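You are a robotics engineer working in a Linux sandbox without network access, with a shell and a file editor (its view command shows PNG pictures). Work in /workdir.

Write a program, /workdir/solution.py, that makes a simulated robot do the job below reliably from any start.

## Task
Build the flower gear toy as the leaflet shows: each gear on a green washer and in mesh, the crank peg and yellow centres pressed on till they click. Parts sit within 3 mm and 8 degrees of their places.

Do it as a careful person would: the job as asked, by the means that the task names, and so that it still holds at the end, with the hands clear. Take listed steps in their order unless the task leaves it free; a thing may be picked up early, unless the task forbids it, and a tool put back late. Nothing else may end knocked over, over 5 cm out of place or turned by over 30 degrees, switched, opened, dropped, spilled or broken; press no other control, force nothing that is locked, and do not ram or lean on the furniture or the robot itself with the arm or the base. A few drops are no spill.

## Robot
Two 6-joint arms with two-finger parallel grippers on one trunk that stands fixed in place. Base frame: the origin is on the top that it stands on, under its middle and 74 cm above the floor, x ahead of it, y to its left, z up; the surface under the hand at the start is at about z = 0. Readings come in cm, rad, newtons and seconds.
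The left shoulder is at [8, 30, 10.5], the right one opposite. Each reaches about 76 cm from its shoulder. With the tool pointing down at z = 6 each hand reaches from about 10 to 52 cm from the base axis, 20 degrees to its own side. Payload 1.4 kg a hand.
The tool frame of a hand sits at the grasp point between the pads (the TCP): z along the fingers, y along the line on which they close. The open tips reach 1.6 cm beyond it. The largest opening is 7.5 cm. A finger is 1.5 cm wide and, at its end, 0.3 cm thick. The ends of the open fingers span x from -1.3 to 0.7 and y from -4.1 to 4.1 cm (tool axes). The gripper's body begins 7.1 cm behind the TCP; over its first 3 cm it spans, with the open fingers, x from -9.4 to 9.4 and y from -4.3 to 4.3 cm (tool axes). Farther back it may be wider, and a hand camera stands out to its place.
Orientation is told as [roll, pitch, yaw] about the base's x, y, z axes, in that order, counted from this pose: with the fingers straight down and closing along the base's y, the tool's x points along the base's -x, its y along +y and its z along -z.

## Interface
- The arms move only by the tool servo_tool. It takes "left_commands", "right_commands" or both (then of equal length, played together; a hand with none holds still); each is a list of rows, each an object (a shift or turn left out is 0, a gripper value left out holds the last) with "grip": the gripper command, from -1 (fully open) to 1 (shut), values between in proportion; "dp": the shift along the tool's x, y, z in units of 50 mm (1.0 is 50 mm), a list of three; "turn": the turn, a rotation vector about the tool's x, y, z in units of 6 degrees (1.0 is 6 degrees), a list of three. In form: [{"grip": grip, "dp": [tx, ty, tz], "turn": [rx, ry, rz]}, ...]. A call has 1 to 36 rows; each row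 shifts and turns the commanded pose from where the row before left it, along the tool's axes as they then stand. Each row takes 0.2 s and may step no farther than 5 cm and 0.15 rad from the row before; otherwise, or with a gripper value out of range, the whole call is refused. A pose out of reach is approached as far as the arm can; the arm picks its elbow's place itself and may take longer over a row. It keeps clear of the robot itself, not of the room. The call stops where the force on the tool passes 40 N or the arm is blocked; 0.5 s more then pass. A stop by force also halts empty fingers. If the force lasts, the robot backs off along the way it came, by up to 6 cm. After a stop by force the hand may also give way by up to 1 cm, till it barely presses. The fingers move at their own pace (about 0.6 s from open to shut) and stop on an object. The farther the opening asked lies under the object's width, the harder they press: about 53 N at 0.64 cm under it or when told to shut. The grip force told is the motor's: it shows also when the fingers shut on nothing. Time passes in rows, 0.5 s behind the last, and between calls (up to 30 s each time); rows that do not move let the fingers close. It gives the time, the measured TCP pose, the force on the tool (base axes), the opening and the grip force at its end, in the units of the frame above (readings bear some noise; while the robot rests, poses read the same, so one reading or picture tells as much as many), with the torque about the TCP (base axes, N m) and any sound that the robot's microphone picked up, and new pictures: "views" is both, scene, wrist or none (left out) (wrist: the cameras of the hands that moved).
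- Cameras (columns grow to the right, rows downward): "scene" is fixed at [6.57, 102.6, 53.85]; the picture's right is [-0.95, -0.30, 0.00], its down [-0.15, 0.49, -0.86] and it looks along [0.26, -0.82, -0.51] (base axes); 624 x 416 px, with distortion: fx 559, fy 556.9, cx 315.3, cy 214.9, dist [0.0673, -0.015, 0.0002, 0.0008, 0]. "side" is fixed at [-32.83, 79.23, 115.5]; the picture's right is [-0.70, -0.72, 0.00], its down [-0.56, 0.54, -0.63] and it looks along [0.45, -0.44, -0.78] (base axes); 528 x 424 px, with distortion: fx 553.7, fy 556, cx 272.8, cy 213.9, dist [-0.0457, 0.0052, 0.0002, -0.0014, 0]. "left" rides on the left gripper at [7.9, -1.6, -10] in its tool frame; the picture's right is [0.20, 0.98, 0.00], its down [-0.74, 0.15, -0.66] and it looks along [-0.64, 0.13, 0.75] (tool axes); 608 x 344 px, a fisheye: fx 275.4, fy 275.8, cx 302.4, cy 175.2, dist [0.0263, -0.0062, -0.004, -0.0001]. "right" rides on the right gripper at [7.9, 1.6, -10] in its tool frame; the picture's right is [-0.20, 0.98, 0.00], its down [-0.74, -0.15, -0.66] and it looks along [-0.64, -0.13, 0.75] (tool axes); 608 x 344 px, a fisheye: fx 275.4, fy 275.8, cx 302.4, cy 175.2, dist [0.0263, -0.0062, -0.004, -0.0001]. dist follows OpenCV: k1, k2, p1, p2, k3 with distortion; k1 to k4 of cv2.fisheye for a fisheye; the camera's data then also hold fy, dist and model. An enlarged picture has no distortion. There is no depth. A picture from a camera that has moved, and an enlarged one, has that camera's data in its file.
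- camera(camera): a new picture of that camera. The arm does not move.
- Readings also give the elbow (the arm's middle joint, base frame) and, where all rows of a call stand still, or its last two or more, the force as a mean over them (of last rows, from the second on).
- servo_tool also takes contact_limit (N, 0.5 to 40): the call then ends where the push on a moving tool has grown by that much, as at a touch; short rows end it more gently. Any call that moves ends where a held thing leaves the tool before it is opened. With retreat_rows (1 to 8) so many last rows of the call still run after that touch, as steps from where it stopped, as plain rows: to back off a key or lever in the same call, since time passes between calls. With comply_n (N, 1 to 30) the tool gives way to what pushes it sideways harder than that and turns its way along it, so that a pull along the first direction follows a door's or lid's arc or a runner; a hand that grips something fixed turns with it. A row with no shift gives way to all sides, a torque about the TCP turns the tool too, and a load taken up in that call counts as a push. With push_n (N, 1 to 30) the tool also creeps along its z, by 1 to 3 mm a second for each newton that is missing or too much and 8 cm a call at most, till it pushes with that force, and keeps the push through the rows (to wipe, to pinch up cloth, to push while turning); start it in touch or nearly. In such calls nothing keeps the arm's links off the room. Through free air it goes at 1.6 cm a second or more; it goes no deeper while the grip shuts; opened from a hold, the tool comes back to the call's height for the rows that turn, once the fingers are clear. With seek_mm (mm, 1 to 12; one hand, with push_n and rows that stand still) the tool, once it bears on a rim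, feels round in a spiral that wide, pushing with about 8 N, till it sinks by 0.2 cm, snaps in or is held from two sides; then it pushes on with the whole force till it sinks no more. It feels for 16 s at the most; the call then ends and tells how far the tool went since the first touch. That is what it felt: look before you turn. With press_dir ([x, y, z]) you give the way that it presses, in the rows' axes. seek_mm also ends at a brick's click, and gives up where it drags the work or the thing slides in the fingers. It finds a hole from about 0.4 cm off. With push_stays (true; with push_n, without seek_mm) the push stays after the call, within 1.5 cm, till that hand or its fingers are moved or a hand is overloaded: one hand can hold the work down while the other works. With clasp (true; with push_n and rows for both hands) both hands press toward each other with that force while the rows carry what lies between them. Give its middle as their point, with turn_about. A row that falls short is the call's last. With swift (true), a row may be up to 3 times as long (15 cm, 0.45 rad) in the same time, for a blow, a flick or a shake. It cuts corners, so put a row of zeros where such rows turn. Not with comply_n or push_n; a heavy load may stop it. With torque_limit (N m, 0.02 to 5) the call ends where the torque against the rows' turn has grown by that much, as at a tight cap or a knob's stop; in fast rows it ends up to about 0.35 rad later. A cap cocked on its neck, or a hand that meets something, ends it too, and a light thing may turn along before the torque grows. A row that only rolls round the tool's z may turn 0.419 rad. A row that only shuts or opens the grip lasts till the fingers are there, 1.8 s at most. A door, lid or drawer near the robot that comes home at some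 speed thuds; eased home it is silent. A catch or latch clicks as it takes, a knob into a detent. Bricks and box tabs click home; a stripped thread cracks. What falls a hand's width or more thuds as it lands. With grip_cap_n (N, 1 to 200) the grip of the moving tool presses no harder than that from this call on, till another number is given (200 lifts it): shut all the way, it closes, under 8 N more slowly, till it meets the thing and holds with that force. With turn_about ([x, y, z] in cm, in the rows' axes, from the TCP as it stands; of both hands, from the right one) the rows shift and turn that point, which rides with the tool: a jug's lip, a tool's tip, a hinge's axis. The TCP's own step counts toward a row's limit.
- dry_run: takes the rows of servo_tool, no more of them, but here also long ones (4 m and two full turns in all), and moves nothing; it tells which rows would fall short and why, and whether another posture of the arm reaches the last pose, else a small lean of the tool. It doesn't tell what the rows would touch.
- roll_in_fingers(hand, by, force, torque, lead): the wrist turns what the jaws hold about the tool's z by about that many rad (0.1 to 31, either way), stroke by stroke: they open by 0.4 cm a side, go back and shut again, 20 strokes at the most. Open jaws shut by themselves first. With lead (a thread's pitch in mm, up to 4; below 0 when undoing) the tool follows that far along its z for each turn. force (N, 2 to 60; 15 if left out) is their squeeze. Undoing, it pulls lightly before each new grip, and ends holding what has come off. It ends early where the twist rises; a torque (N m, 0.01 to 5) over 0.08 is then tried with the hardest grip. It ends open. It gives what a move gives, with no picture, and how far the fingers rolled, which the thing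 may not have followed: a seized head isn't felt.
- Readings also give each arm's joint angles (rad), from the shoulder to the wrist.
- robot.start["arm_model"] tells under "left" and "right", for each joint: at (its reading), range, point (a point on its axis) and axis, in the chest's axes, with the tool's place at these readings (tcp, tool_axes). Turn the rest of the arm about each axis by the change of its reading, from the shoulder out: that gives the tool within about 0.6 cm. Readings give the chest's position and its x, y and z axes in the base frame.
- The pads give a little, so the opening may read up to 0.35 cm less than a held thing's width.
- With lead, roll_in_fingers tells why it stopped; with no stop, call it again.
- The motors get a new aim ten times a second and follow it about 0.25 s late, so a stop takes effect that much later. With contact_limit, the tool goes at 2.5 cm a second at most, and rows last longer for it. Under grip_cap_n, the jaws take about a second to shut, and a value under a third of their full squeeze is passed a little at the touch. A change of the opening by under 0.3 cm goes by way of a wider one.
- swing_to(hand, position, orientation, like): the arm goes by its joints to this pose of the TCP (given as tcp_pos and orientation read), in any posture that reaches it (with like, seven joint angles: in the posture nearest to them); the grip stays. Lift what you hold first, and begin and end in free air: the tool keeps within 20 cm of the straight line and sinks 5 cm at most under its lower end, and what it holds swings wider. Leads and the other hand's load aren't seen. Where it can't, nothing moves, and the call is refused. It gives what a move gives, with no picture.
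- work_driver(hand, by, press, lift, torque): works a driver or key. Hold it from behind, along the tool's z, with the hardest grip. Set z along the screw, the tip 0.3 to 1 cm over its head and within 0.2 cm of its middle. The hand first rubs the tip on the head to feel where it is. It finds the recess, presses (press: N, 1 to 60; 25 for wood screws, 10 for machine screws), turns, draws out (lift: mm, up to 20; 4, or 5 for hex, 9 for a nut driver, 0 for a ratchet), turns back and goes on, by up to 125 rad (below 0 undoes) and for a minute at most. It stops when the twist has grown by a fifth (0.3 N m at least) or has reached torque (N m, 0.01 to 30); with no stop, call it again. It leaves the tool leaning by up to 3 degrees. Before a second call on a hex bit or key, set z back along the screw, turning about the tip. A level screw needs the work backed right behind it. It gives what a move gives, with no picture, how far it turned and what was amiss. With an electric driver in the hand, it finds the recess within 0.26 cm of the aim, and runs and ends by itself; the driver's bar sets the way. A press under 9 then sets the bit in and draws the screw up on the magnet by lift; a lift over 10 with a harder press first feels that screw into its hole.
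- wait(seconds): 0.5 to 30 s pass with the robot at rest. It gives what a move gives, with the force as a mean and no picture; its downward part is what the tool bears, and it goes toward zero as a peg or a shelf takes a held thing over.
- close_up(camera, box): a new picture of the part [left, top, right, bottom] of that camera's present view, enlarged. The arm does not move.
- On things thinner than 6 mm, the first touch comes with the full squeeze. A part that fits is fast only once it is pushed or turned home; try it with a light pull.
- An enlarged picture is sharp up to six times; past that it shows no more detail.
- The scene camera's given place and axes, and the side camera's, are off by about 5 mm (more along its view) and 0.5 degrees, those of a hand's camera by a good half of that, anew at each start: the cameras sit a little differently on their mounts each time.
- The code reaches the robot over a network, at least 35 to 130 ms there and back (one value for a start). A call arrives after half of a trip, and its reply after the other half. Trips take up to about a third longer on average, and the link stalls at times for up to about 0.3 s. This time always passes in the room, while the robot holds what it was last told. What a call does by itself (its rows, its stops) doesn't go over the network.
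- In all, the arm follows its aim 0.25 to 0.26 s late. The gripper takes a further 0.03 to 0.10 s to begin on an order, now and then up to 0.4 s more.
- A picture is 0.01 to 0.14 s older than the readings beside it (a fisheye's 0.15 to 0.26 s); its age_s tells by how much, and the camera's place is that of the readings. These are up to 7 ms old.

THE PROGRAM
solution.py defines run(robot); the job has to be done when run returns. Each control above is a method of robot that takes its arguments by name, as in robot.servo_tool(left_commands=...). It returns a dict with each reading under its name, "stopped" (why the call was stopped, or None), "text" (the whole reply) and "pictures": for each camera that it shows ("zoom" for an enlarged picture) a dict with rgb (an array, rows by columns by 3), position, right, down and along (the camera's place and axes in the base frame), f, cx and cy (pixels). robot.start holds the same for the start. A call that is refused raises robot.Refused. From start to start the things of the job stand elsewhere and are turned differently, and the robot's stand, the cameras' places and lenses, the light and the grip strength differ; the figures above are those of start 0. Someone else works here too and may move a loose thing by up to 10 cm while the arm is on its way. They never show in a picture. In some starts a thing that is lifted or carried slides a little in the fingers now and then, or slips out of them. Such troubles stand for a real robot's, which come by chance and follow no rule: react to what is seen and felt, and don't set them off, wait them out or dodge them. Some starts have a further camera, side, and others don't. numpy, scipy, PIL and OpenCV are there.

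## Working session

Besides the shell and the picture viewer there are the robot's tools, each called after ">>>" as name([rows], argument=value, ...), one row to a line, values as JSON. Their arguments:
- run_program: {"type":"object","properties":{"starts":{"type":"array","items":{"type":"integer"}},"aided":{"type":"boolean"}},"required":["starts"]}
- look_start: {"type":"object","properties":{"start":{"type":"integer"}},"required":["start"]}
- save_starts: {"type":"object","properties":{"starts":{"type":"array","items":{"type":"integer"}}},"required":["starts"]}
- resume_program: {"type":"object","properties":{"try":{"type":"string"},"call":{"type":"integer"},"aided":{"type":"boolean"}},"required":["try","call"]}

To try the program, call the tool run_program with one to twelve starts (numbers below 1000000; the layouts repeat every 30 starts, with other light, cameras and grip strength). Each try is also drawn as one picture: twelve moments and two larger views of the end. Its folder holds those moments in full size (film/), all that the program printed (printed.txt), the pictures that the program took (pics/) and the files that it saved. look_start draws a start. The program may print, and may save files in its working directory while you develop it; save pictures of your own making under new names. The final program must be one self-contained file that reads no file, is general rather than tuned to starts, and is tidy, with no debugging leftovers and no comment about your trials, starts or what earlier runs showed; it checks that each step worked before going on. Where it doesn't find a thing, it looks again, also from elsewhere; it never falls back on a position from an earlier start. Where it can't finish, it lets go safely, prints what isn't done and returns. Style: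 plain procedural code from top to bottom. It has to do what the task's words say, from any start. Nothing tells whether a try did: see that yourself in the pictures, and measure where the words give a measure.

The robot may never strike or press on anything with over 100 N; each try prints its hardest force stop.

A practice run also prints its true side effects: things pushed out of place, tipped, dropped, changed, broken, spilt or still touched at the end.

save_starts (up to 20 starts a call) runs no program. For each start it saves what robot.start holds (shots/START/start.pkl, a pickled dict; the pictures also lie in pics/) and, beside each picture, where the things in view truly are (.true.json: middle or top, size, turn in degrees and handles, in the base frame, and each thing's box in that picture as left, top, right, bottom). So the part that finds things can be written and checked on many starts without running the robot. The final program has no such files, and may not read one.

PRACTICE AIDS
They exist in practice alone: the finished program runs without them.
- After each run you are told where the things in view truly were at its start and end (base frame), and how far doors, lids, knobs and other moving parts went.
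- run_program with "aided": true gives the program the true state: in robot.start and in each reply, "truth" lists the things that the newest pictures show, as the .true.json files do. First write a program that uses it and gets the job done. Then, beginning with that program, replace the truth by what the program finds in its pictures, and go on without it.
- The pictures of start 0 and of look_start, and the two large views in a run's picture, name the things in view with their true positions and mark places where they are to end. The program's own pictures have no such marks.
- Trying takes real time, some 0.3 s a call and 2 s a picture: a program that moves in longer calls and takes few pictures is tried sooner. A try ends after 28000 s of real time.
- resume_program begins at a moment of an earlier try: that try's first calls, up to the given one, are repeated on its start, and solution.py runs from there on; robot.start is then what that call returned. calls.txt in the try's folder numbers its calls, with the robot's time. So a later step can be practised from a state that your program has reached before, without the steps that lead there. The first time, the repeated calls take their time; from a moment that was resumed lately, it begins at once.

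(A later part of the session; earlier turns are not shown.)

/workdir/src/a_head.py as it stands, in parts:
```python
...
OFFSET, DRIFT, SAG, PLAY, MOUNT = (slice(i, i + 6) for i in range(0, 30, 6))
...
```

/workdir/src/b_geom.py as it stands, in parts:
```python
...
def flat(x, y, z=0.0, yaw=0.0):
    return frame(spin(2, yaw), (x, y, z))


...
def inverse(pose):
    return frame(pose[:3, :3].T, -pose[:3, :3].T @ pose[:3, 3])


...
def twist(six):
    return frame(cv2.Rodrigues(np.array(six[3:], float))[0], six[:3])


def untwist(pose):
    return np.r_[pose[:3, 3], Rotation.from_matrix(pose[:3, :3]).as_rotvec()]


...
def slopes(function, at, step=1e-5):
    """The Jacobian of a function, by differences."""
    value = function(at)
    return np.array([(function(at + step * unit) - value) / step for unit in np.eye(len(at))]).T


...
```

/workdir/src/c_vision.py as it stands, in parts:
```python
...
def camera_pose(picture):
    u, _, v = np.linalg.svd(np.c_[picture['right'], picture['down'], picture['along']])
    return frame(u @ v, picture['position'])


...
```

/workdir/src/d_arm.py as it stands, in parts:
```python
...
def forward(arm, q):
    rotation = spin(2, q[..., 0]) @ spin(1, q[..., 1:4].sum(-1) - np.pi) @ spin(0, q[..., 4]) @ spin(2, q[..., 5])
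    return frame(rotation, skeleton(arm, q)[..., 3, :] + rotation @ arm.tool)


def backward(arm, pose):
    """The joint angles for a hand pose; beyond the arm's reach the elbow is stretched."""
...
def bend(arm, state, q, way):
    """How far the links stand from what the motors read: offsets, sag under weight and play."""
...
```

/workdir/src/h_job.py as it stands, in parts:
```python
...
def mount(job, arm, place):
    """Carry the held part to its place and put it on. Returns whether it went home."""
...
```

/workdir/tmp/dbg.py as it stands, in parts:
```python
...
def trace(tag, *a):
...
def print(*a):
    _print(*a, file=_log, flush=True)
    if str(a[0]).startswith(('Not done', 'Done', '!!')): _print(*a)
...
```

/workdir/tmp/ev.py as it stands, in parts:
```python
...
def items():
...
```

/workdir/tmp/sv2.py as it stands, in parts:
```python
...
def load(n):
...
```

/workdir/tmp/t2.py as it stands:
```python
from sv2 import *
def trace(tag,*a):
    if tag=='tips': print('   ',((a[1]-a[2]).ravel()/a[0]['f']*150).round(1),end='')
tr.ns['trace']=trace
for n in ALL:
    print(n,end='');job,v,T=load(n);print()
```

```bash
cd /workdir/tmp && cat > t.py <<'E'
from tr import *
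import re
data=pickle.load(open('base2.pkl','rb'))
for d in sorted(glob.glob('/workdir/runs/023_*')):
    s=int(d.split('start')[1]);arms,rows=data[s];T=pickle.load(open(d+'/trace.pkl','rb'));who={};last=None;sv=True
    for l in open(d+'/log.txt'):
        m=re.match(r'\s*\. \d+s c\d+ (\w)',l)
        if m: last=int(m[1]=='r')
        if 'leaflet' in l: sv=False
        m=re.match(r'\s*#(\d+) sight',l)
        if m: who[int(m[1])]=None if sv else last
    new=[];k=0
    for n,t in enumerate(T):
        if t[0]=='sight' and t[1]=='board' and t[5]>45:
            eye=camera_pose(t[2]);i=who[n] if who[n] is not None else int(eye[1,3]<0)
            new.append((i,backward(arms[i],eye@inverse(arms[i].mount)),*rows[k][2:]));k+=1
    data[s]=(arms,new)
pickle.dump(data,open('base3.pkl','wb'))
E
python3 t.py; cat > t.py <<'E'
from tr import *
from scipy.optimize import least_squares
np.set_printoptions(precision=2,suppress=True,linewidth=200)
data=pickle.load(open('base3.pkl','rb'))
B={1:(30.2,18.3,-91),17:(35.2,22.6,92),19:(24.9,7.5,-140),2:(30.9,11.8,-90),24:(32,11,-90),4:(32,6,-90),5:(31.1,-14.7,-45),7:(33.8,23.4,-2)}
def solve(arm,rows,b,basesig):
    arm.terms=slice(0,30)
    def eye(x,q): return twist(x[33:39])@flat(*arm.base)@twist(x[39:45])@flat(*-arm.base)@forward(arm,q+bend(arm,x,q,np.zeros(6)))@arm.mount@twist(x[MOUNT])
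    sig=np.r_[[.05]*6,[1e-6]*6,[.01]*6,[1e-6]*6,[.4]*3,[.006]*3,[.04,.04,.005],[1e-6]*6,basesig]
    W=[]
    for i,q,p,D in rows:
        x=np.zeros(45);f=lambda dq:untwist(inverse(inverse(eye(x,q))@flat(b[0],b[1],0,np.radians(b[2])))@inverse(eye(x,q+dq))@flat(b[0],b[1],0,np.radians(b[2])))
        J=slopes(f,np.zeros(6));C=D+J@np.diag([.003,.0015,.002,.002,.002,.002])**2@J.T+np.diag([.02]*3+[.001]*3)**2
        W.append(np.linalg.cholesky(np.linalg.inv(C)).T)
    free=np.nonzero(sig>1e-5)[0]
    def res(z):
        x=np.zeros(45);x[free]=z*sig[free];board=flat(b[0]+x[30],b[1]+x[31],0,np.radians(b[2])+x[32])
        return np.r_[np.concatenate([w@untwist(inverse(p)@inverse(eye(x,q))@board) for w,(i,q,p,D) in zip(W,rows)]),z]
    r=least_squares(res,np.zeros(len(free)),max_nfev=8);x=np.zeros(45);x[free]=r.x*sig[free]
    return 2*r.cost/len(rows)/6,x
for s,(arms,rows) in data.items():
    for i in (0,1):
        R=[r for r in rows if r[0]==i]
        if len(R)<10: continue
        c0,_=solve(arms[i],R,B[s],[1e-6]*6);c1,x=solve(arms[i],R,B[s],[.5]*3+[.02,.02,1e-6])
        print(s,i,len(R),'chi %.2f -> %.2f'%(c0,c1),'base',x[39:42],x[42:44]*1e3,'off',(x[:6]*1e3).round(),'sag',(x[13:17]*1e3).round(),flush=True)
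E
python3 t.py
```

```text
1 0 39 chi 0.74 -> 0.54 base [ 0.44  0.39 -0.18] [  5.58 -11.28] off [  4.  -1.  12.   8. -20.  31.] sag [ 2. -0. 19. -0.]
17 0 11 chi 5.88 -> 0.80 base [ 1.71  0.7  -0.24] [  4.19 -11.26] off [ 14.   5.   5.  65. -61.  47.] sag [ 0.  2.  4. -2.]
2 0 36 chi 5.26 -> 0.92 base [ 2.11  0.11 -0.6 ] [ 9.24 -9.19] off [-13.  -4.   2.  84.  25. -44.] sag [ 3.  8. 13. -8.]
2 1 13 chi 1.15 -> 0.31 base [-0.55  0.12  0.12] [ -1.03 -19.75] off [ -4.   8.   2. -27. -14. -21.] sag [ 8. -1.  6. -1.]
24 0 34 chi 1.02 -> 0.43 base [ 0.62 -0.26 -0.39] [  1.02 -15.48] off [-3. 14. -4. 20. 19. 20.] sag [ 2.  1.  8. -0.]
24 1 16 chi 0.80 -> 0.35 base [ 0.85  0.05 -0.26] [ -4.02 -18.6 ] off [-11.  14. -10.  41.   1.  31.] sag [ 3.  4. 16. -0.]
4 1 13 chi 0.89 -> 0.33 base [-0.06  0.05 -0.05] [ -0.18 -17.94] off [-5. 11. -1. -6. -2. -6.] sag [5. 1. 8. 1.]
5 1 40 chi 0.65 -> 0.33 base [-0.18 -0.02  0.03] [ -1.16 -10.28] off [ -4.  -1.   8. -17.   7.  14.] sag [ 5. -3. 17. -4.]
7 0 44 chi 2.70 -> 1.11 base [1.33 0.6  0.02] [  0.36 -15.89] off [ -5.   9.  16.  18. -25.  20.] sag [ 3.  5. 14. -5.]
```

```bash
cd /workdir/tmp && python3 - <<'E'
s=open('t.py').read()
s=s[:s.index('for s,(arms,rows) in data.items():')]+'''
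for s,(arms,rows) in data.items():
    for i in (0,1):
        R=[r for r in rows if r[0]==i];arm=arms[i]
        if len(R)<10: continue
        c1,x=solve(arm,R,B[s],[1.5]*3+[.02,.02,1e-6])
        tcp=lambda q,x:(flat(*arm.base)@twist(x[39:45])@flat(*-arm.base)@forward(arm,q+bend(arm,x,q,np.zeros(6))))[:3,3]-forward(arm,q)[:3,3]
        print(s,i,'chi %.2f'%c1,'base',x[39:42],(x[42:44]*1e3).round(),'off',(x[:6]*1e3).round(),'sag',(x[13:17]*1e3).round(),'home err',tcp(arm.q,x),flush=True)
'''
open('t2.py','w').write(s)
E
python3 t2.py
```

```text
1 0 chi 0.53 base [ 0.46  0.43 -0.21] [  6. -11.] off [  3.  -1.  12.   8. -20.  31.] sag [ 2. -1. 19. -0.] home err [-0.12 -0.   -0.05]
17 0 chi 0.60 base [ 1.78  0.8  -0.38] [  5. -12.] off [ 11.   4.   5.  66. -62.  48.] sag [ 1.  2.  4. -2.] home err [-0.06 -0.12  0.13]
2 0 chi 0.84 base [ 2.22  0.2  -0.76] [  9. -10.] off [-17.  -5.   2.  87.  25. -44.] sag [ 4.  6. 12. -8.] home err [-0.12  0.16 -0.1 ]
2 1 chi 0.29 base [-0.68  0.18  0.18] [ -1. -19.] off [ -7.  10.   2. -28. -15. -20.] sag [ 7. -1.  6. -1.] home err [-0.24 -0.21  0.08]
24 0 chi 0.42 base [ 0.64 -0.25 -0.46] [  1. -16.] off [-3. 14. -4. 22. 19. 20.] sag [ 2.  0.  7. -0.] home err [ 0.06 -0.15 -0.25]
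24 1 chi 0.31 base [ 1.04 -0.01 -0.29] [ -4. -19.] off [-7. 13. -8. 41.  2. 30.] sag [ 3.  3. 16. -0.] home err [-0.01 -0.3   0.15]
4 1 chi 0.33 base [-0.07  0.07 -0.07] [ -0. -18.] off [-5. 11. -2. -5. -2. -6.] sag [5. 1. 8. 1.] home err [-0.11 -0.11 -0.02]
5 1 chi 0.33 base [-0.19 -0.02  0.04] [ -1. -10.] off [ -4.  -1.   8. -17.   7.  14.] sag [ 5. -3. 17. -4.] home err [-0.   -0.09  0.  ]
7 0 chi 1.08 base [1.36 0.67 0.03] [  0. -16.] off [ -7.   9.  17.  18. -25.  20.] sag [ 3.  5. 14. -5.] home err [ 0.27 -0.07 -0.15]
```

```bash
cd /workdir && awk '/placed green/{c++} c>=3' runs/023_start4/log.txt | grep -v -E "dry run|sight board|^   board" | cut -c1-125 | awk '/placed green/{c++} c>=2||/plan|failed/' | head -50; python3 - <<'E'
import pickle,numpy as np
st=pickle.load(open('/workdir/shots/4/start.pkl','rb'))
print(np.round(st['arm_model']['left']['range'],2).tolist());print(np.round(st['arm_model']['right']['range'],2).tolist())
E
tail -25 runs/023_start19/log.txt | head -14 | cut -c1-220
```

```text
   plan green [ 11.05 -23.82] right 7.0 lean -14 yaw -42 None
   plan green [ 11.11 -23.44] right 6.1 lean -14 yaw -43 None
! go failed right [ 11.31 -23.41   3.65] [6.39 1.03] 1.031832643281355
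   plan green [ 11.11 -23.44] right 6.8 lean -26 yaw -43 [15. -6.  0.]
! go failed right [ 11.55 -23.37   3.69] [6.39 1.05] 1.050574778963238
   plan green [ 11.11 -23.44] right 7.6 lean -26 yaw -7 [15. -6.  0.]
! go failed right [ 11.43 -23.12   3.69] [6.39 1.05] 1.0505747789632487
   plan green [ 11.11 -23.44] left 8.4 lean 45 yaw -14 [18.  3.  0.]
   plan green [ 32.45 -32.87] right 1.8 lean 0 yaw -12 None
   plan green [ 32.15 -33.02] right 1.4 lean 0 yaw -11 None
== placed green 275s -0.09 turn 0.4 true ([34.0, 2.4, 2.8], 0, 151.0)
   search green [ 39.15 -33.02   0.  ]
   go 0 99 [1.6  6.13] 1.6
      . 280s c142 r lag [-5 13 -5 -1  5 11] w 7.52 F [1. 0. 1.]  
   search green [ 32.15 -26.02   0.  ]
   go None 99 [6.36 6.13] 6.13
      . 283s c144 r lag [ -1 -13  15  -9   4   9] w 7.52 F [ 2. -0.  1.]  
   search green [ 25.15 -33.02   0.  ]
   go None 99 [6.57 7.75] 6.57
      . 286s c146 r lag [-4 -8 13 10 -5 -6] w 7.52 F [2. 0. 1.]  
   search green [ 32.15 -40.02   0.  ]
   go None 99 [7.59 8.24] 6.78
      . 289s c148 r lag [ -4  13 -15 -12  10  11] w 7.52 F [-2.  2. -1.]  
   search green [18. 28.  0.]
   go None 99 [ 8.02 10.81] 7.86
      . 291s c150 r lag [  9  -5 -15  15   8  -1] w 7.52 F [-0. -2. -1.]  
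   go 0 99 [10.01  5.4 ] 5.4
      . 294s c152 l lag [-7  0  6 -1  2  5] w 7.44 F [1. 1. 1.]  
   search green [ 4. 42.  0.]
   go 0 99 [ 5.47 15.56] 5.47
      . 300s c154 l lag [ 1  2 -9 -7 -8  1] w 7.44 F [ 0.  0. -0.]  
   search green [  4. -14.   0.]
   go 0 99 [15.59 10.11] 8.24
      . 304s c156 l lag [ -6   3 -11   2   8   1] w 7.44 F [-2.  1. -0.]  
   go 0 99 [11.    2.48] 2.48
      . 309s c158 r lag [ 3  7  8 -5 -2  4] w 7.52 F [0. 0. 1.]  
   plan green [ 11.17 -23.34] left 8.2 lean 45 yaw -15 [18.  3.  0.]
   go 0 99 [ 2.48 10.81] 2.48
      . 323s c160 r lag [-1 -1 -9  7  5  3] w 7.52 F [-0.  0. -1.]  
   go 0 99 [9.95 6.63] 1.8
      . 328s c162 l lag [ -2  10  -1 -13  -2  -6] w 5.04 F [-0.  1.  0.]  
   search green [ 18.17 -23.34  -0.  ]
   go 0 99 [ 8.26 10.11] 2.02
      . 333s c164 l lag [  4 -15   7   8  -1  -4] w 5.04 F [-0. -0. -1.]  
   go 0 99 [10.66  6.89] 6.38
      . 336s c166 r lag [  3  12   5 -10  -5   1] w 7.52 F [-0. -1.  0.]  
   search green [ 11.17 -16.34  -0.  ]
   go None 99 [6.92 7.89] 6.6
      . 340s c168 r lag [ -6   8 -14 -12  -5   6] w 7.52 F [-0. -2. -1.]  
   plan green [ 11.09 -23.45] left 8.4 lean 45 yaw -14 [18.  3.  0.]
[[-2.58, 3.02], [-1.54, 2.06], [0.0, 0.0], [0.03, 3.05], [-1.54, 1.54], [0.03, 3.11], [-2.06, 2.06]]
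[[-2.58, 3.02], [-1.54, 2.06], [0.0, 0.0], [0.03, 3.05], [-1.54, 1.54], [0.03, 3.11], [-2.06, 2.06]]
   dry run: left hand would fall short: row 16, 17, 18, 19, 20 (row 16: the arm would meet the other arm; short by 3.9 cm and 0.052 rad; another posture of the arm reaches the last pose)
   go 2.5 99 [10.11  6.44] 6.44
      . 230s c123 l lag [  2  43 -64  39  -7   5] w 5.05 F [ 0.  2. -0.]  
! go failed left [ -4.29 -19.58   9.04] [10.11  6.44] 6.442256914616748
   plan green [ -2.61 -22.36] left 4.9 lean 32 yaw 36 [42. 18.  0.]
   go None 99 [6.28 6.46] 6.25
      . 238s c126 l lag [-103 -146  249 -140  231  265] w 5.05 F [-2. -7.  3.]  
! go failed left [ -6.33 -18.54   9.03] [6.28 6.46] 6.253175901023647
   go None 99 [5.72 6.46] 5.72
      . 240s c129 l lag [ -60 -301  483 -371  106  -93] w 5.05 F [ 2.  4. -3.]  
! go failed left [ -5.03 -17.61   9.03] [5.72 6.46] 5.720405245461909
!! nd=arm.name, position=pose[:3, 3].tolist(),
              ~~~~~~~~~~~~~~~~~~^^^^^^^^^^^^^^^^^^^^^^^^^^^^^^^^^^^^^^^^^^^^^^
                                 orientation=Rotation.from_matrix(pose[:3, :3]).as_euler('xyz').tolist()))
```

View /workdir/runs/023_start4/film.png

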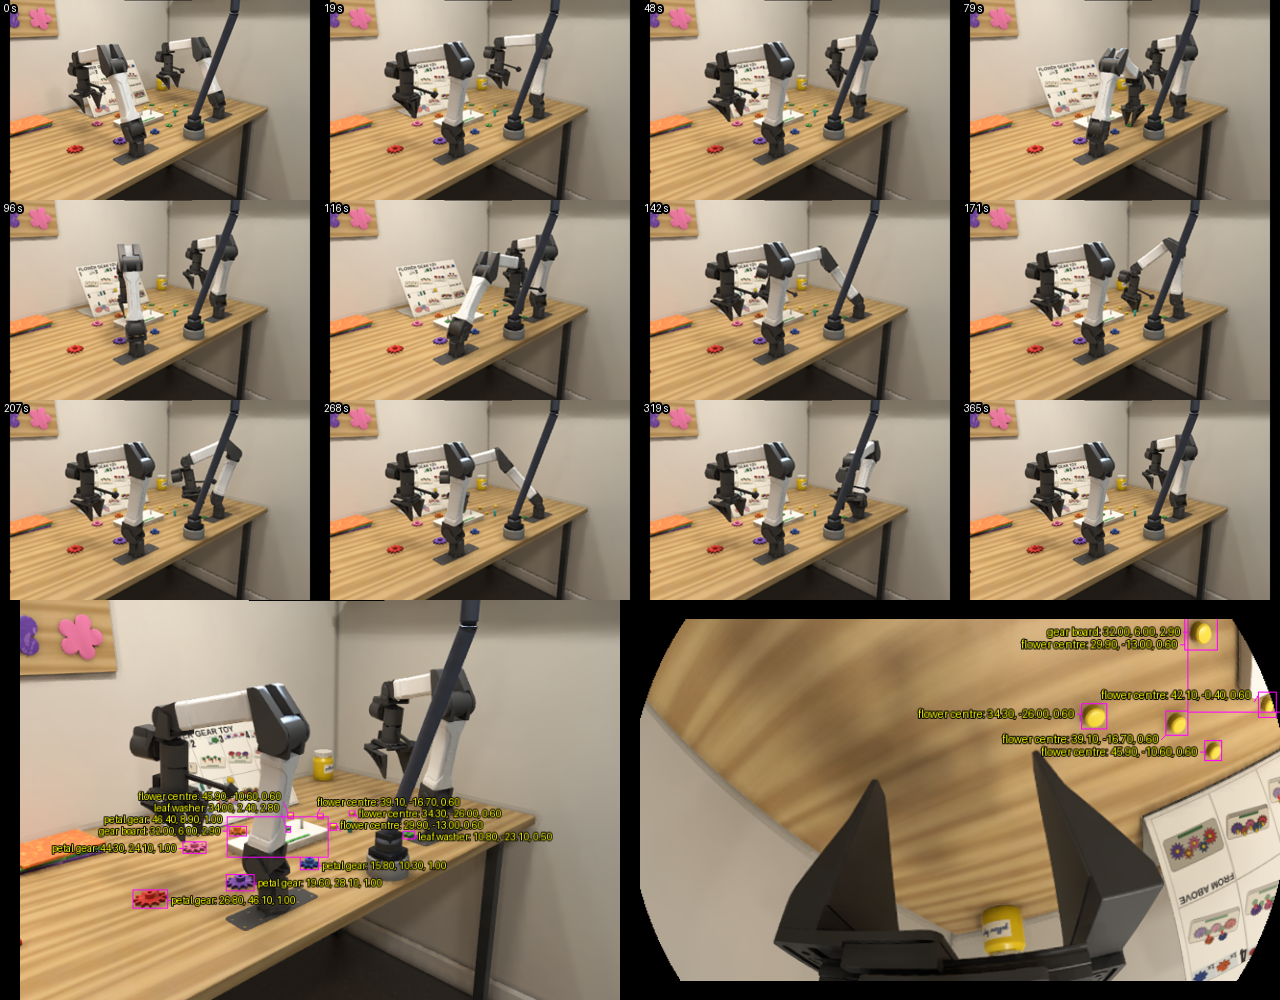

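```bash
cd /workdir; wc -l src/*.py tmp/dbg.py; cat tmp/mk.sh; cat src/a_head.py src/b_geom.py
```

```text
   67 src/a_head.py
  103 src/b_geom.py
  215 src/c_vision.py
  287 src/d_arm.py
  138 src/e_sight.py
  131 src/f_map.py
  202 src/g_plan.py
  389 src/h_job.py
   59 tmp/dbg.py
 1591 total
#!/bin/bash
cd /workdir; cat src/[a-z]_*.py tmp/dbg.py "$@" > solution.py; python3 -m py_compile solution.py; python3 -m pyflakes solution.py 2>/dev/null | head
"""Build the flower gear toy as its leaflet shows.

Lengths are in cm, angles in rad, poses are 4 x 4 matrices. The hand frame has its origin between the
fingertips, z up along the fingers, y along the closing line and x away from the hand's camera.
"""
from types import SimpleNamespace

import cv2
import numpy as np
from scipy.spatial.transform import Rotation

# The toy. The board's frame lies on the table under its middle, with the green strip towards -y.
BOARD_HALF = (13.0, 6.6)
BOARD_TOP = 2.36
AXLES = np.array([[-8.011, -0.488], [-3.703, 2.204], [-0.094, -0.616], [3.611, 2.076], [8.011, -0.464]])
AXLE_SHOULDER = BOARD_TOP + 2.8
AXLE_TOP = BOARD_TOP + 3.44
GEARS = ('red', 'blue', 'pink', 'orange', 'purple')
TEETH = {'red': 12, 'blue': 8, 'pink': 10, 'orange': 8, 'purple': 12}
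WASHER, CENTRE, PEG = 'green', 'yellow', 'teal'
HEIGHT = {WASHER: 0.9, CENTRE: 1.2, PEG: 3.4, **dict.fromkeys(GEARS, 1.9)}
RADIUS = {WASHER: 1.75, CENTRE: 1.0, PEG: 0.7, **{gear: n / 4 + 0.39 for gear, n in TEETH.items()}}
FOLDS = {WASHER: 5, CENTRE: 0, PEG: 0, **TEETH}
DISC = 0.8
STUD_OFFSET, STUD_HEIGHT = 2.1, 0.8

# For each part: its width between the pads, the opening that goes round it, and how high it is gripped.
WIDTH = {WASHER: 3.3, CENTRE: 2.0, PEG: 1.4, **dict.fromkeys(GEARS, 2.0)}
OPENING = {WASHER: 5.0, CENTRE: 3.6, PEG: 3.2, **dict.fromkeys(GEARS, 3.0)}
PIN = {WASHER: AXLE_TOP - BOARD_TOP, CENTRE: AXLE_TOP - AXLE_SHOULDER, PEG: STUD_HEIGHT,
       **dict.fromkeys(GEARS, AXLE_TOP - BOARD_TOP - HEIGHT[WASHER])}
GRIP_LEVEL = {WASHER: 0.0, CENTRE: 0.0, PEG: 1.9, **dict.fromkeys(GEARS, DISC)}

# The leaflet's half width, height and backward lean, and the cells of the table's map.
LEAFLET = (21.0, 26.0, np.radians(30))
MAP_X, MAP_Y = np.arange(-30, 100, 0.5), np.arange(-90, 90, 0.5)

# Colours once the table's wood is balanced to WOOD: hue, its spread in degrees, least saturation.
WOOD = np.array([180.0, 143.0, 92.0])
HUES = {'red': (4, 9, 0.5), 'orange': (21, 8, 0.62), 'yellow': (50, 9, 0.5), 'green': (107, 27, 0.28),
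        'teal': (160, 26, 0.2), 'blue': (224, 20, 0.28), 'purple': (274, 24, 0.22), 'pink': (342, 13, 0.28)}

# The robot.
HANDS = ('left', 'right')
JOINTS = [0, 1, 3, 4, 5, 6]
FLIP = np.diag([-1.0, 1.0, -1.0, 1.0])
FRICTION_LAG = np.array([4.0, 13.0, 7.5, 9.5, 7.0, 7.0]) / 1000
PLAY_WIDTH = np.array([3.3, 1.5, 1.5, 1.5, 1.5, 1.5]) / 1000
WIDEST = 7.5
GIVE = 0.07
TIP_CORNER = (-0.7, 0.16, -1.6)
TIP_MIDDLE = np.array([0.15, 0.0, -1.6])
FINGER_BACK = ([-1.6, -0.6, 1.5, 3.3, 4.5], [0.8, 1.3, 3.0, 6.0, 9.4])
MAST = (np.array([1.0, 0.0, 0.0]), np.array([-19.0, 0.0, 40.0]))
LEANS = np.radians([0, 10, 20, 32, 45, -14, -26])
SEARCH = [(0, 0), (0, 0), (0.13, 0), (-0.13, 0), (0, 0.13), (0, -0.13), (0.26, 0), (-0.26, 0)]

# Hand poses as heading towards the middle, reach, height of the tips, turn towards the middle and lean.
PARKED = (-0.3, 21, 12, 0.0, 0.1)
SURVEY = [(0.25, 22, 14, 0.0, 0.05), (0.2, 23, 14, -1.3, 0.0), (0.7, 25, 14, 0.6, 0.0)]

# The estimator's state: the board, the part in view, the part in the hand, and five terms for each joint.
BOARD, PART, HELD = slice(0, 3), slice(3, 9), slice(9, 15)
OFFSET, DRIFT, SAG, PLAY, MOUNT = (slice(i, i + 6) for i in range(0, 30, 6))
DRIFT_SIZE = np.array([1.2, 1.0, 1.5, 2.0, 2.0, 2.0]) / 1000


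# ---------------------------------------------------------------- geometry

def frame(rotation=np.eye(3), position=(0, 0, 0)):
    pose = np.zeros(np.shape(rotation)[:-2] + (4, 4))
    pose[..., :3, :3], pose[..., :3, 3], pose[..., 3, 3] = rotation, position, 1
    return pose


def spin(axis, angle):
    """Rotation matrices about the x, y or z axis (0, 1 or 2)."""
    i, j = (axis + 1) % 3, (axis + 2) % 3
    matrix = np.zeros(np.shape(angle) + (3, 3))
    matrix[..., axis, axis] = 1
    matrix[..., i, i] = matrix[..., j, j] = np.cos(angle)
    matrix[..., j, i], matrix[..., i, j] = np.sin(angle), -np.sin(angle)
    return matrix


def flat(x, y, z=0.0, yaw=0.0):
    return frame(spin(2, yaw), (x, y, z))


def lifted(pose, height):
    return flat(0, 0, height) @ pose


def inverse(pose):
    return frame(pose[:3, :3].T, -pose[:3, :3].T @ pose[:3, 3])


def moved(pose, points):
    return np.asarray(points) @ pose[:3, :3].T + pose[:3, 3]


def twist(six):
    return frame(cv2.Rodrigues(np.array(six[3:], float))[0], six[:3])


def untwist(pose):
    return np.r_[pose[:3, 3], Rotation.from_matrix(pose[:3, :3]).as_rotvec()]


def yaw_of(pose):
    return np.arctan2(pose[1, 0], pose[0, 0])


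def tilt_of(pose):
    return np.arccos(np.clip(pose[2, 2], -1, 1))


def wrapped(angle, period=2 * np.pi):
    return (angle + period / 2) % period - period / 2


def apart(a, b):
    return np.hypot(a[0] - b[0], a[1] - b[1])


def slopes(function, at, step=1e-5):
    """The Jacobian of a function, by differences."""
    value = function(at)
    return np.array([(function(at + step * unit) - value) / step for unit in np.eye(len(at))]).T


def ring(rx, ry, z, x=0.0, y=0.0, yaw=0.0, count=32):
    angle = np.arange(count) * 2 * np.pi / count
    return np.c_[rx * np.cos(angle) + x, ry * np.sin(angle) + y, np.full(count, z)] @ spin(2, yaw).T


def rounded_box(half, radius, z, y=0.0):
    angle = np.concatenate([np.linspace(k, k + 1, 9) for k in range(4)]) * np.pi / 2
    corner = np.repeat([[1, 1], [-1, 1], [-1, -1], [1, -1]], 9, axis=0) * (np.array(half) - radius)
    return np.c_[corner + radius * np.c_[np.cos(angle), np.sin(angle)] + [0, y], np.full(36, z)]


def lathe(profile, rx=0.0, ry=0.0, **place):
    """A convex solid from (radius, height) pairs; rx and ry stretch it into an oval."""
    return np.vstack([ring(rx + r, ry + r, z, **place) for r, z in profile])


def shape_of(kind):
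    """A thing as a list of convex solids: (colour, layer, corner points)."""
    if kind == 'board':
        strip = [rounded_box((5.985, 0.486), 0.02, z, -5.505) for z in (BOARD_TOP, BOARD_TOP + 0.2)]
        return [('white', 0, rounded_box(BOARD_HALF, 1.63, BOARD_TOP - 0.12)), ('green', 1, np.vstack(strip))]
    if kind == 'stud':
        return [('red', 0, lathe([(0.3, 0), (0.3, STUD_HEIGHT - 0.12), (0.18, STUD_HEIGHT)]))]
    if kind == CENTRE:
        solids = [lathe([(0.835, 0), (1, 0.165), (1, 1.005), (0.853, 1.2)], count=64)]
    elif kind == PEG:
        solids = [lathe([(0.58, 0), (0.7, 0.12), (0.7, 3.28), (0.6, 3.38)], count=48)]
    elif kind == WASHER:
        petal = [(-0.2, 0), (0, 0.2), (0, 0.758), (-0.036, 0.836), (-0.119, 0.87)]
        solids = [lathe([(0.8, 0), (0.8, 0.8)])]
        solids += [lathe(petal, 0.7, 0.669, x=1.042, yaw=k * 2 * np.pi / 5, count=24) for k in range(5)]
    else:
        n = TEETH[kind]
        tooth = [(-0.08, 0), (0, 0.08), (0, DISC - 0.05), (-0.05, DISC)]
        solids = [lathe([(n / 4 - 0.59, 0), (n / 4 - 0.59, DISC)], count=48), lathe([(1, DISC), (1, 1.9)], count=48)]
        solids += [lathe(tooth, 0.71, 0.329, x=RADIUS[kind] - 0.71, yaw=k * 2 * np.pi / n, count=20) for k in range(n)]
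    return [(kind, 0, solid) for solid in solids]
```

```bash
cd /workdir; cat src/c_vision.py
```

```text
# ---------------------------------------------------------------- pictures

def camera_pose(picture):
    u, _, v = np.linalg.svd(np.c_[picture['right'], picture['down'], picture['along']])
    return frame(u @ v, picture['position'])


def pixels(picture, points):
    """Where points, given in the camera's frame, show in the picture."""
    x, y, z = np.moveaxis(points, -1, 0)
    k = picture.get('dist', np.zeros(5))
    if picture.get('model') == 'fisheye':
        r = np.maximum(np.hypot(x, y), 1e-9)
        angle = np.arctan2(r, z)
        square = np.minimum(angle ** 2, 1.7)
        scale = angle * (1 + square * (k[0] + square * (k[1] + square * (k[2] + square * k[3])))) / r
        a, b = x * scale, y * scale
    else:
        a, b = x / np.maximum(z, 1e-3), y / np.maximum(z, 1e-3)
        square = np.minimum(a * a + b * b, 1.0)
        scale = 1 + square * (k[0] + square * (k[1] + square * k[4]))
        a, b = a * scale, b * scale
    return np.stack([picture['f'] * a + picture['cx'], picture.get('fy', picture['f']) * b + picture['cy']], -1)


def in_picture(picture, spots, margin=4):
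    height, width = picture['rgb'].shape[:2]
    x, y = spots[..., 0], spots[..., 1]
    inside = (x > margin) & (x < width - 1 - margin) & (y > margin) & (y < height - 1 - margin)
    if picture.get('model') == 'fisheye':
        inside &= np.hypot(x - picture['cx'], y - picture['cy']) < 0.485 * width - margin
    return inside


def hsv_of(rgb):
    flat_rgb = np.clip(rgb, 0, None).astype(np.float32).reshape(1, -1, 3) / 255
    return cv2.cvtColor(flat_rgb, cv2.COLOR_RGB2HSV).reshape(rgb.shape)


def looks(colour, hsv):
    hue, saturation, value = np.moveaxis(hsv, -1, 0)
    if colour == 'white':
        return (saturation < 0.27) & (value > 0.4)
    if colour == 'dark':
        return (saturation < np.where(hue < 70, 0.52, 0.36)) & (saturation * value < 0.14) & (value < 0.4) | (value < 0.08)
    if colour == 'wood':
        return (np.abs(hue - 34) < 7) & (saturation > 0.3) & (saturation < 0.68) & (value > 0.2)
    middle, spread, least = HUES[colour]
    if colour == CENTRE:
        spread = np.where(saturation > 0.74, spread + 4, spread)
    return (np.abs(wrapped(hue - middle, 360)) < spread) & (saturation > least) & (value > 0.1)


def colour_gain(picture):
    """The gains that bring the table's wood to its usual colour."""
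    hue, saturation, value = np.moveaxis(hsv_of(picture['rgb']), -1, 0)
    wood = (hue > 18) & (hue < 52) & (saturation > 0.28) & (saturation < 0.75) & (value > 0.3)
    return WOOD / np.median(picture['rgb'][wood], axis=0) if wood.mean() > 0.05 else np.ones(3)


def balanced(picture, gain=None):
    gain = colour_gain(picture) if gain is None else gain
    return {**picture, 'image': (picture['rgb'] * gain).astype(np.float32), 'gain': gain}


def sampled(picture, points):
    """The colours (HSV) at a grid of points in the camera's frame; black where they are out of view."""
    spots = pixels(picture, points)
    colours = cv2.remap(picture['image'], spots.astype(np.float32), None, cv2.INTER_LINEAR)
    return hsv_of(colours * (in_picture(picture, spots, 1) & (points[..., 2] > 0))[..., None])


def grid(xs, ys, z):
    return np.stack([*np.meshgrid(xs, ys), np.full((len(ys), len(xs)), z)], -1)


def shadow_of(corners, eye, z=0.0):
    return eye[:2] + (corners[:, :2] - eye[:2]) * ((eye[2] - z) / (eye[2] - corners[:, 2]))[:, None]


def best_match(layers, templates):
    """The highest mean correlation of evidence layers with templates, and its cell counted from the middle."""
    scores = 0
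    for layer, template in zip(layers, templates):
        within, beside = np.maximum(template, 0), np.maximum(-template, 0)
        weights = (within / within.sum() - beside / beside.sum()) / 2 / len(layers)
        scores = scores + cv2.matchTemplate(layer.astype(np.float32), weights.astype(np.float32), cv2.TM_CCORR)
    shifts = np.moveaxis(np.indices(scores.shape)[::-1], 0, -1) - np.array(scores.shape[::-1]) // 2
    best = np.argmax(scores - 0.02 * np.linalg.norm(shifts, axis=-1) / len(scores))
    return scores.flat[best], shifts.reshape(-1, 2)[best]


def locate(picture, shape, pose, slack, turns, cell=0.06):
    """Slide and turn a thing's silhouette over the picture near a pose: the best pose and its score, up to 1."""
    corners = np.vstack([solid[2] for solid in shape])
    eye, level = inverse(pose)[:3, 3], np.median(corners[:, 2])
    half = int(np.linalg.norm(shadow_of(corners, eye, level), axis=1).max() / cell) + 8
    steps = np.arange(-half - int(slack / cell), half + int(slack / cell) + 1) * cell
    hsv = sampled(picture, moved(pose, grid(steps, steps, level)))
    colours = sorted({solid[0] for solid in shape})
    layers = [np.where(looks(colour, hsv), 1, np.where(looks('dark', hsv), 0, -1)) for colour in colours]
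    rim = cv2.getStructuringElement(cv2.MORPH_ELLIPSE, (13, 13))
    best = (-1, pose)
    for turn in turns:
        masks = np.zeros((len(colours), 2 * half + 1, 2 * half + 1), np.uint8)
        for colour, _, solid in shape:
            shadow = shadow_of(solid @ spin(2, turn).T, eye, level) / cell + half
            hull = cv2.convexHull(np.round(shadow * 16).astype(np.int32))
            cv2.fillConvexPoly(masks[colours.index(colour)], hull, 1, shift=4)
        score, shift = best_match(layers, [2.0 * m - cv2.dilate(m, rim) - 0.8 * cv2.erode(m, rim) for m in masks])
        if score > best[0]:
            best = (score, pose @ flat(*shift * cell, 0, turn))
    return best[1], best[0]


def outline(shape, eye, step):
    """Points on a shape's silhouette as seen from eye: positions, tangents and colours."""
    hulls, samples = [], []
    for index, (_, _, corners) in enumerate(shape):
        shadow = shadow_of(corners, eye)
        first = cv2.convexHull(shadow.astype(np.float32), returnPoints=False)[:, 0]
        second = np.roll(first, -1)
        side = shadow[second] - shadow[first]
        length = np.maximum(np.linalg.norm(side, axis=1), 1e-9)
        normal = np.c_[side[:, 1], -side[:, 0]] / length[:, None]
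        hulls.append((normal, (normal * shadow[first]).sum(1)))
        walked = np.r_[0, np.cumsum(length)]
        stops = np.arange(step / 2, walked[-1], step)
        edge = np.searchsorted(walked, stops) - 1
        share = ((stops - walked[edge]) / length[edge])[:, None]
        along = corners[second[edge]] - corners[first[edge]]
        samples.append(np.c_[corners[first[edge]] + along * share, along,
                             shadow[first[edge]] + side[edge] * share, np.full(len(edge), index)])
    samples = np.vstack(samples)
    owner = samples[:, 8].astype(int)
    layer = np.array([solid[1] for solid in shape])[owner]
    free = np.ones(len(samples), bool)
    for index, (normal, bound) in enumerate(hulls):
        covered = (samples[:, 6:8] @ normal.T - bound).max(1) < 0.03
        free &= ~(covered & (owner != index) & (shape[index][1] >= layer))
    return samples[free, :3], samples[free, 3:6], np.array([solid[0] for solid in shape])[owner[free]]


def across(picture, pose, points, tangents, offset):
    """The colours at offsets (in pixels) across an outline, with the outline's pixels and normals."""
    spot = pixels(picture, moved(pose, points))
    along = pixels(picture, moved(pose, points + tangents * 1e-3)) - spot
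    along /= np.maximum(np.linalg.norm(along, axis=1), 1e-12)[:, None]
    normal = np.c_[-along[:, 1], along[:, 0]]
    line = spot[:, None] + normal[:, None] * offset[None, :, None]
    profile = sum(cv2.remap(picture['image'], (line + k * along[:, None]).astype(np.float32), None, cv2.INTER_CUBIC)
                  for k in (-1, 0, 1)) / 3
    return profile, spot, normal


def edges(picture, pose, points, tangents, colours, reach):
    """Search across a predicted outline for the thing's edge: found or not, where, and the normals."""
    offset = np.arange(-reach - 4, reach + 4.01, 0.5)
    profile, spot, normal = across(picture, pose, points, tangents, offset)
    change = np.roll(profile, -1, 1) - np.roll(profile, 1, 1)
    behind = np.roll(profile, -6, 1)
    brighter = (change * behind).sum(2) / np.maximum(np.linalg.norm(behind, axis=2), 1)
    shadow_proof = np.where(colours == 'white', 0.0, 0.96)[:, None]
    strength = np.sqrt(np.maximum((change ** 2).sum(2) - shadow_proof * brighter ** 2, 0))
    hsv = hsv_of(profile)
    fitting = np.zeros(strength.shape, bool)
    for colour in set(colours):
        rows = colours == colour
        like = looks(colour, hsv[rows])
        ends = ~np.roll(like, -5, 1) | (colour == 'white') & (brighter[rows] < -15)
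        fitting[rows] = np.roll(like, 5, 1) & ends
    dark = looks('dark', hsv)
    fitting &= ~np.roll(dark, -5, 1) & ~np.roll(dark, -7, 1) & (np.abs(offset) <= reach)
    fitting &= (strength >= np.roll(strength, 1, 1)) & (strength > np.roll(strength, -1, 1))
    score = np.where(fitting, strength * np.exp(-0.5 * (offset / reach) ** 2), 0)
    row, best = np.arange(len(spot)), np.clip(score.argmax(1), 1, len(offset) - 2)
    before, peak, after = (strength[row, best + k] for k in (-1, 0, 1))
    shift = offset[best] + np.clip(0.25 * (before - after) / np.minimum(before - 2 * peak + after, -1e-6), -1, 1)
    return (score[row, best] > 2.5) & in_picture(picture, spot), spot + normal * shift[:, None], normal


def fit(picture, shape, guess, doubt, start=None, reach=None):
    """Fit a shape's pose (in the camera's frame) to its edges, given a guess and that guess's covariance."""
    pose = guess if start is None else start
    scale = picture['f'] / np.linalg.norm(pose[:3, 3])
    size = max(np.abs(solid[2]).max() for solid in shape)
    if reach is None:
        reach = 2.5 * np.sqrt(np.trace(doubt[:3, :3]) + size ** 2 * np.trace(doubt[3:, 3:]) / 2)
    widest = np.clip(reach * scale, 6, 36)
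    trust, knowledge = np.linalg.inv(doubt), np.zeros((6, 6))
    result = SimpleNamespace(pose=pose, doubt=doubt, length=0.0, share=0.0)
    step = max(2.5 / scale, size / 60)
    for search in [*np.geomspace(widest, 3, 2 + int(np.log2(widest / 3) * 1.5)), 3]:
        if inverse(pose)[2, 3] < 4:
            return result
        points, tangents, colours = outline(shape, inverse(pose)[:3, 3], step)
        found, target, normal = edges(picture, pose, points, tangents, colours, search)
        if found.sum() < 12:
            return result

        def misses(six):
            return ((pixels(picture, moved(pose @ twist(six), points[found])) - target[found]) * normal[found]).sum(1)

        for _ in range(3):
            miss, jacobian = misses(np.zeros(6)), slopes(misses, np.zeros(6))
            noise = max(1.5 * np.median(np.abs(miss)), 0.2)
            weight = 1 / (1 + (miss / noise / 2) ** 2) ** 2 / noise ** 2 / 6
            knowledge = jacobian.T @ (jacobian * weight[:, None])
            pull = jacobian.T @ (weight * miss) + trust @ untwist(inverse(guess) @ pose)
            pose = pose @ twist(-np.linalg.solve(knowledge + trust, pull))
    close = np.abs(miss) < max(0.7, 0.025 * scale)
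    return SimpleNamespace(pose=pose, doubt=np.linalg.inv(knowledge + trust), length=close.sum() * step,
                           share=close.sum() / len(points), noise=noise)
```

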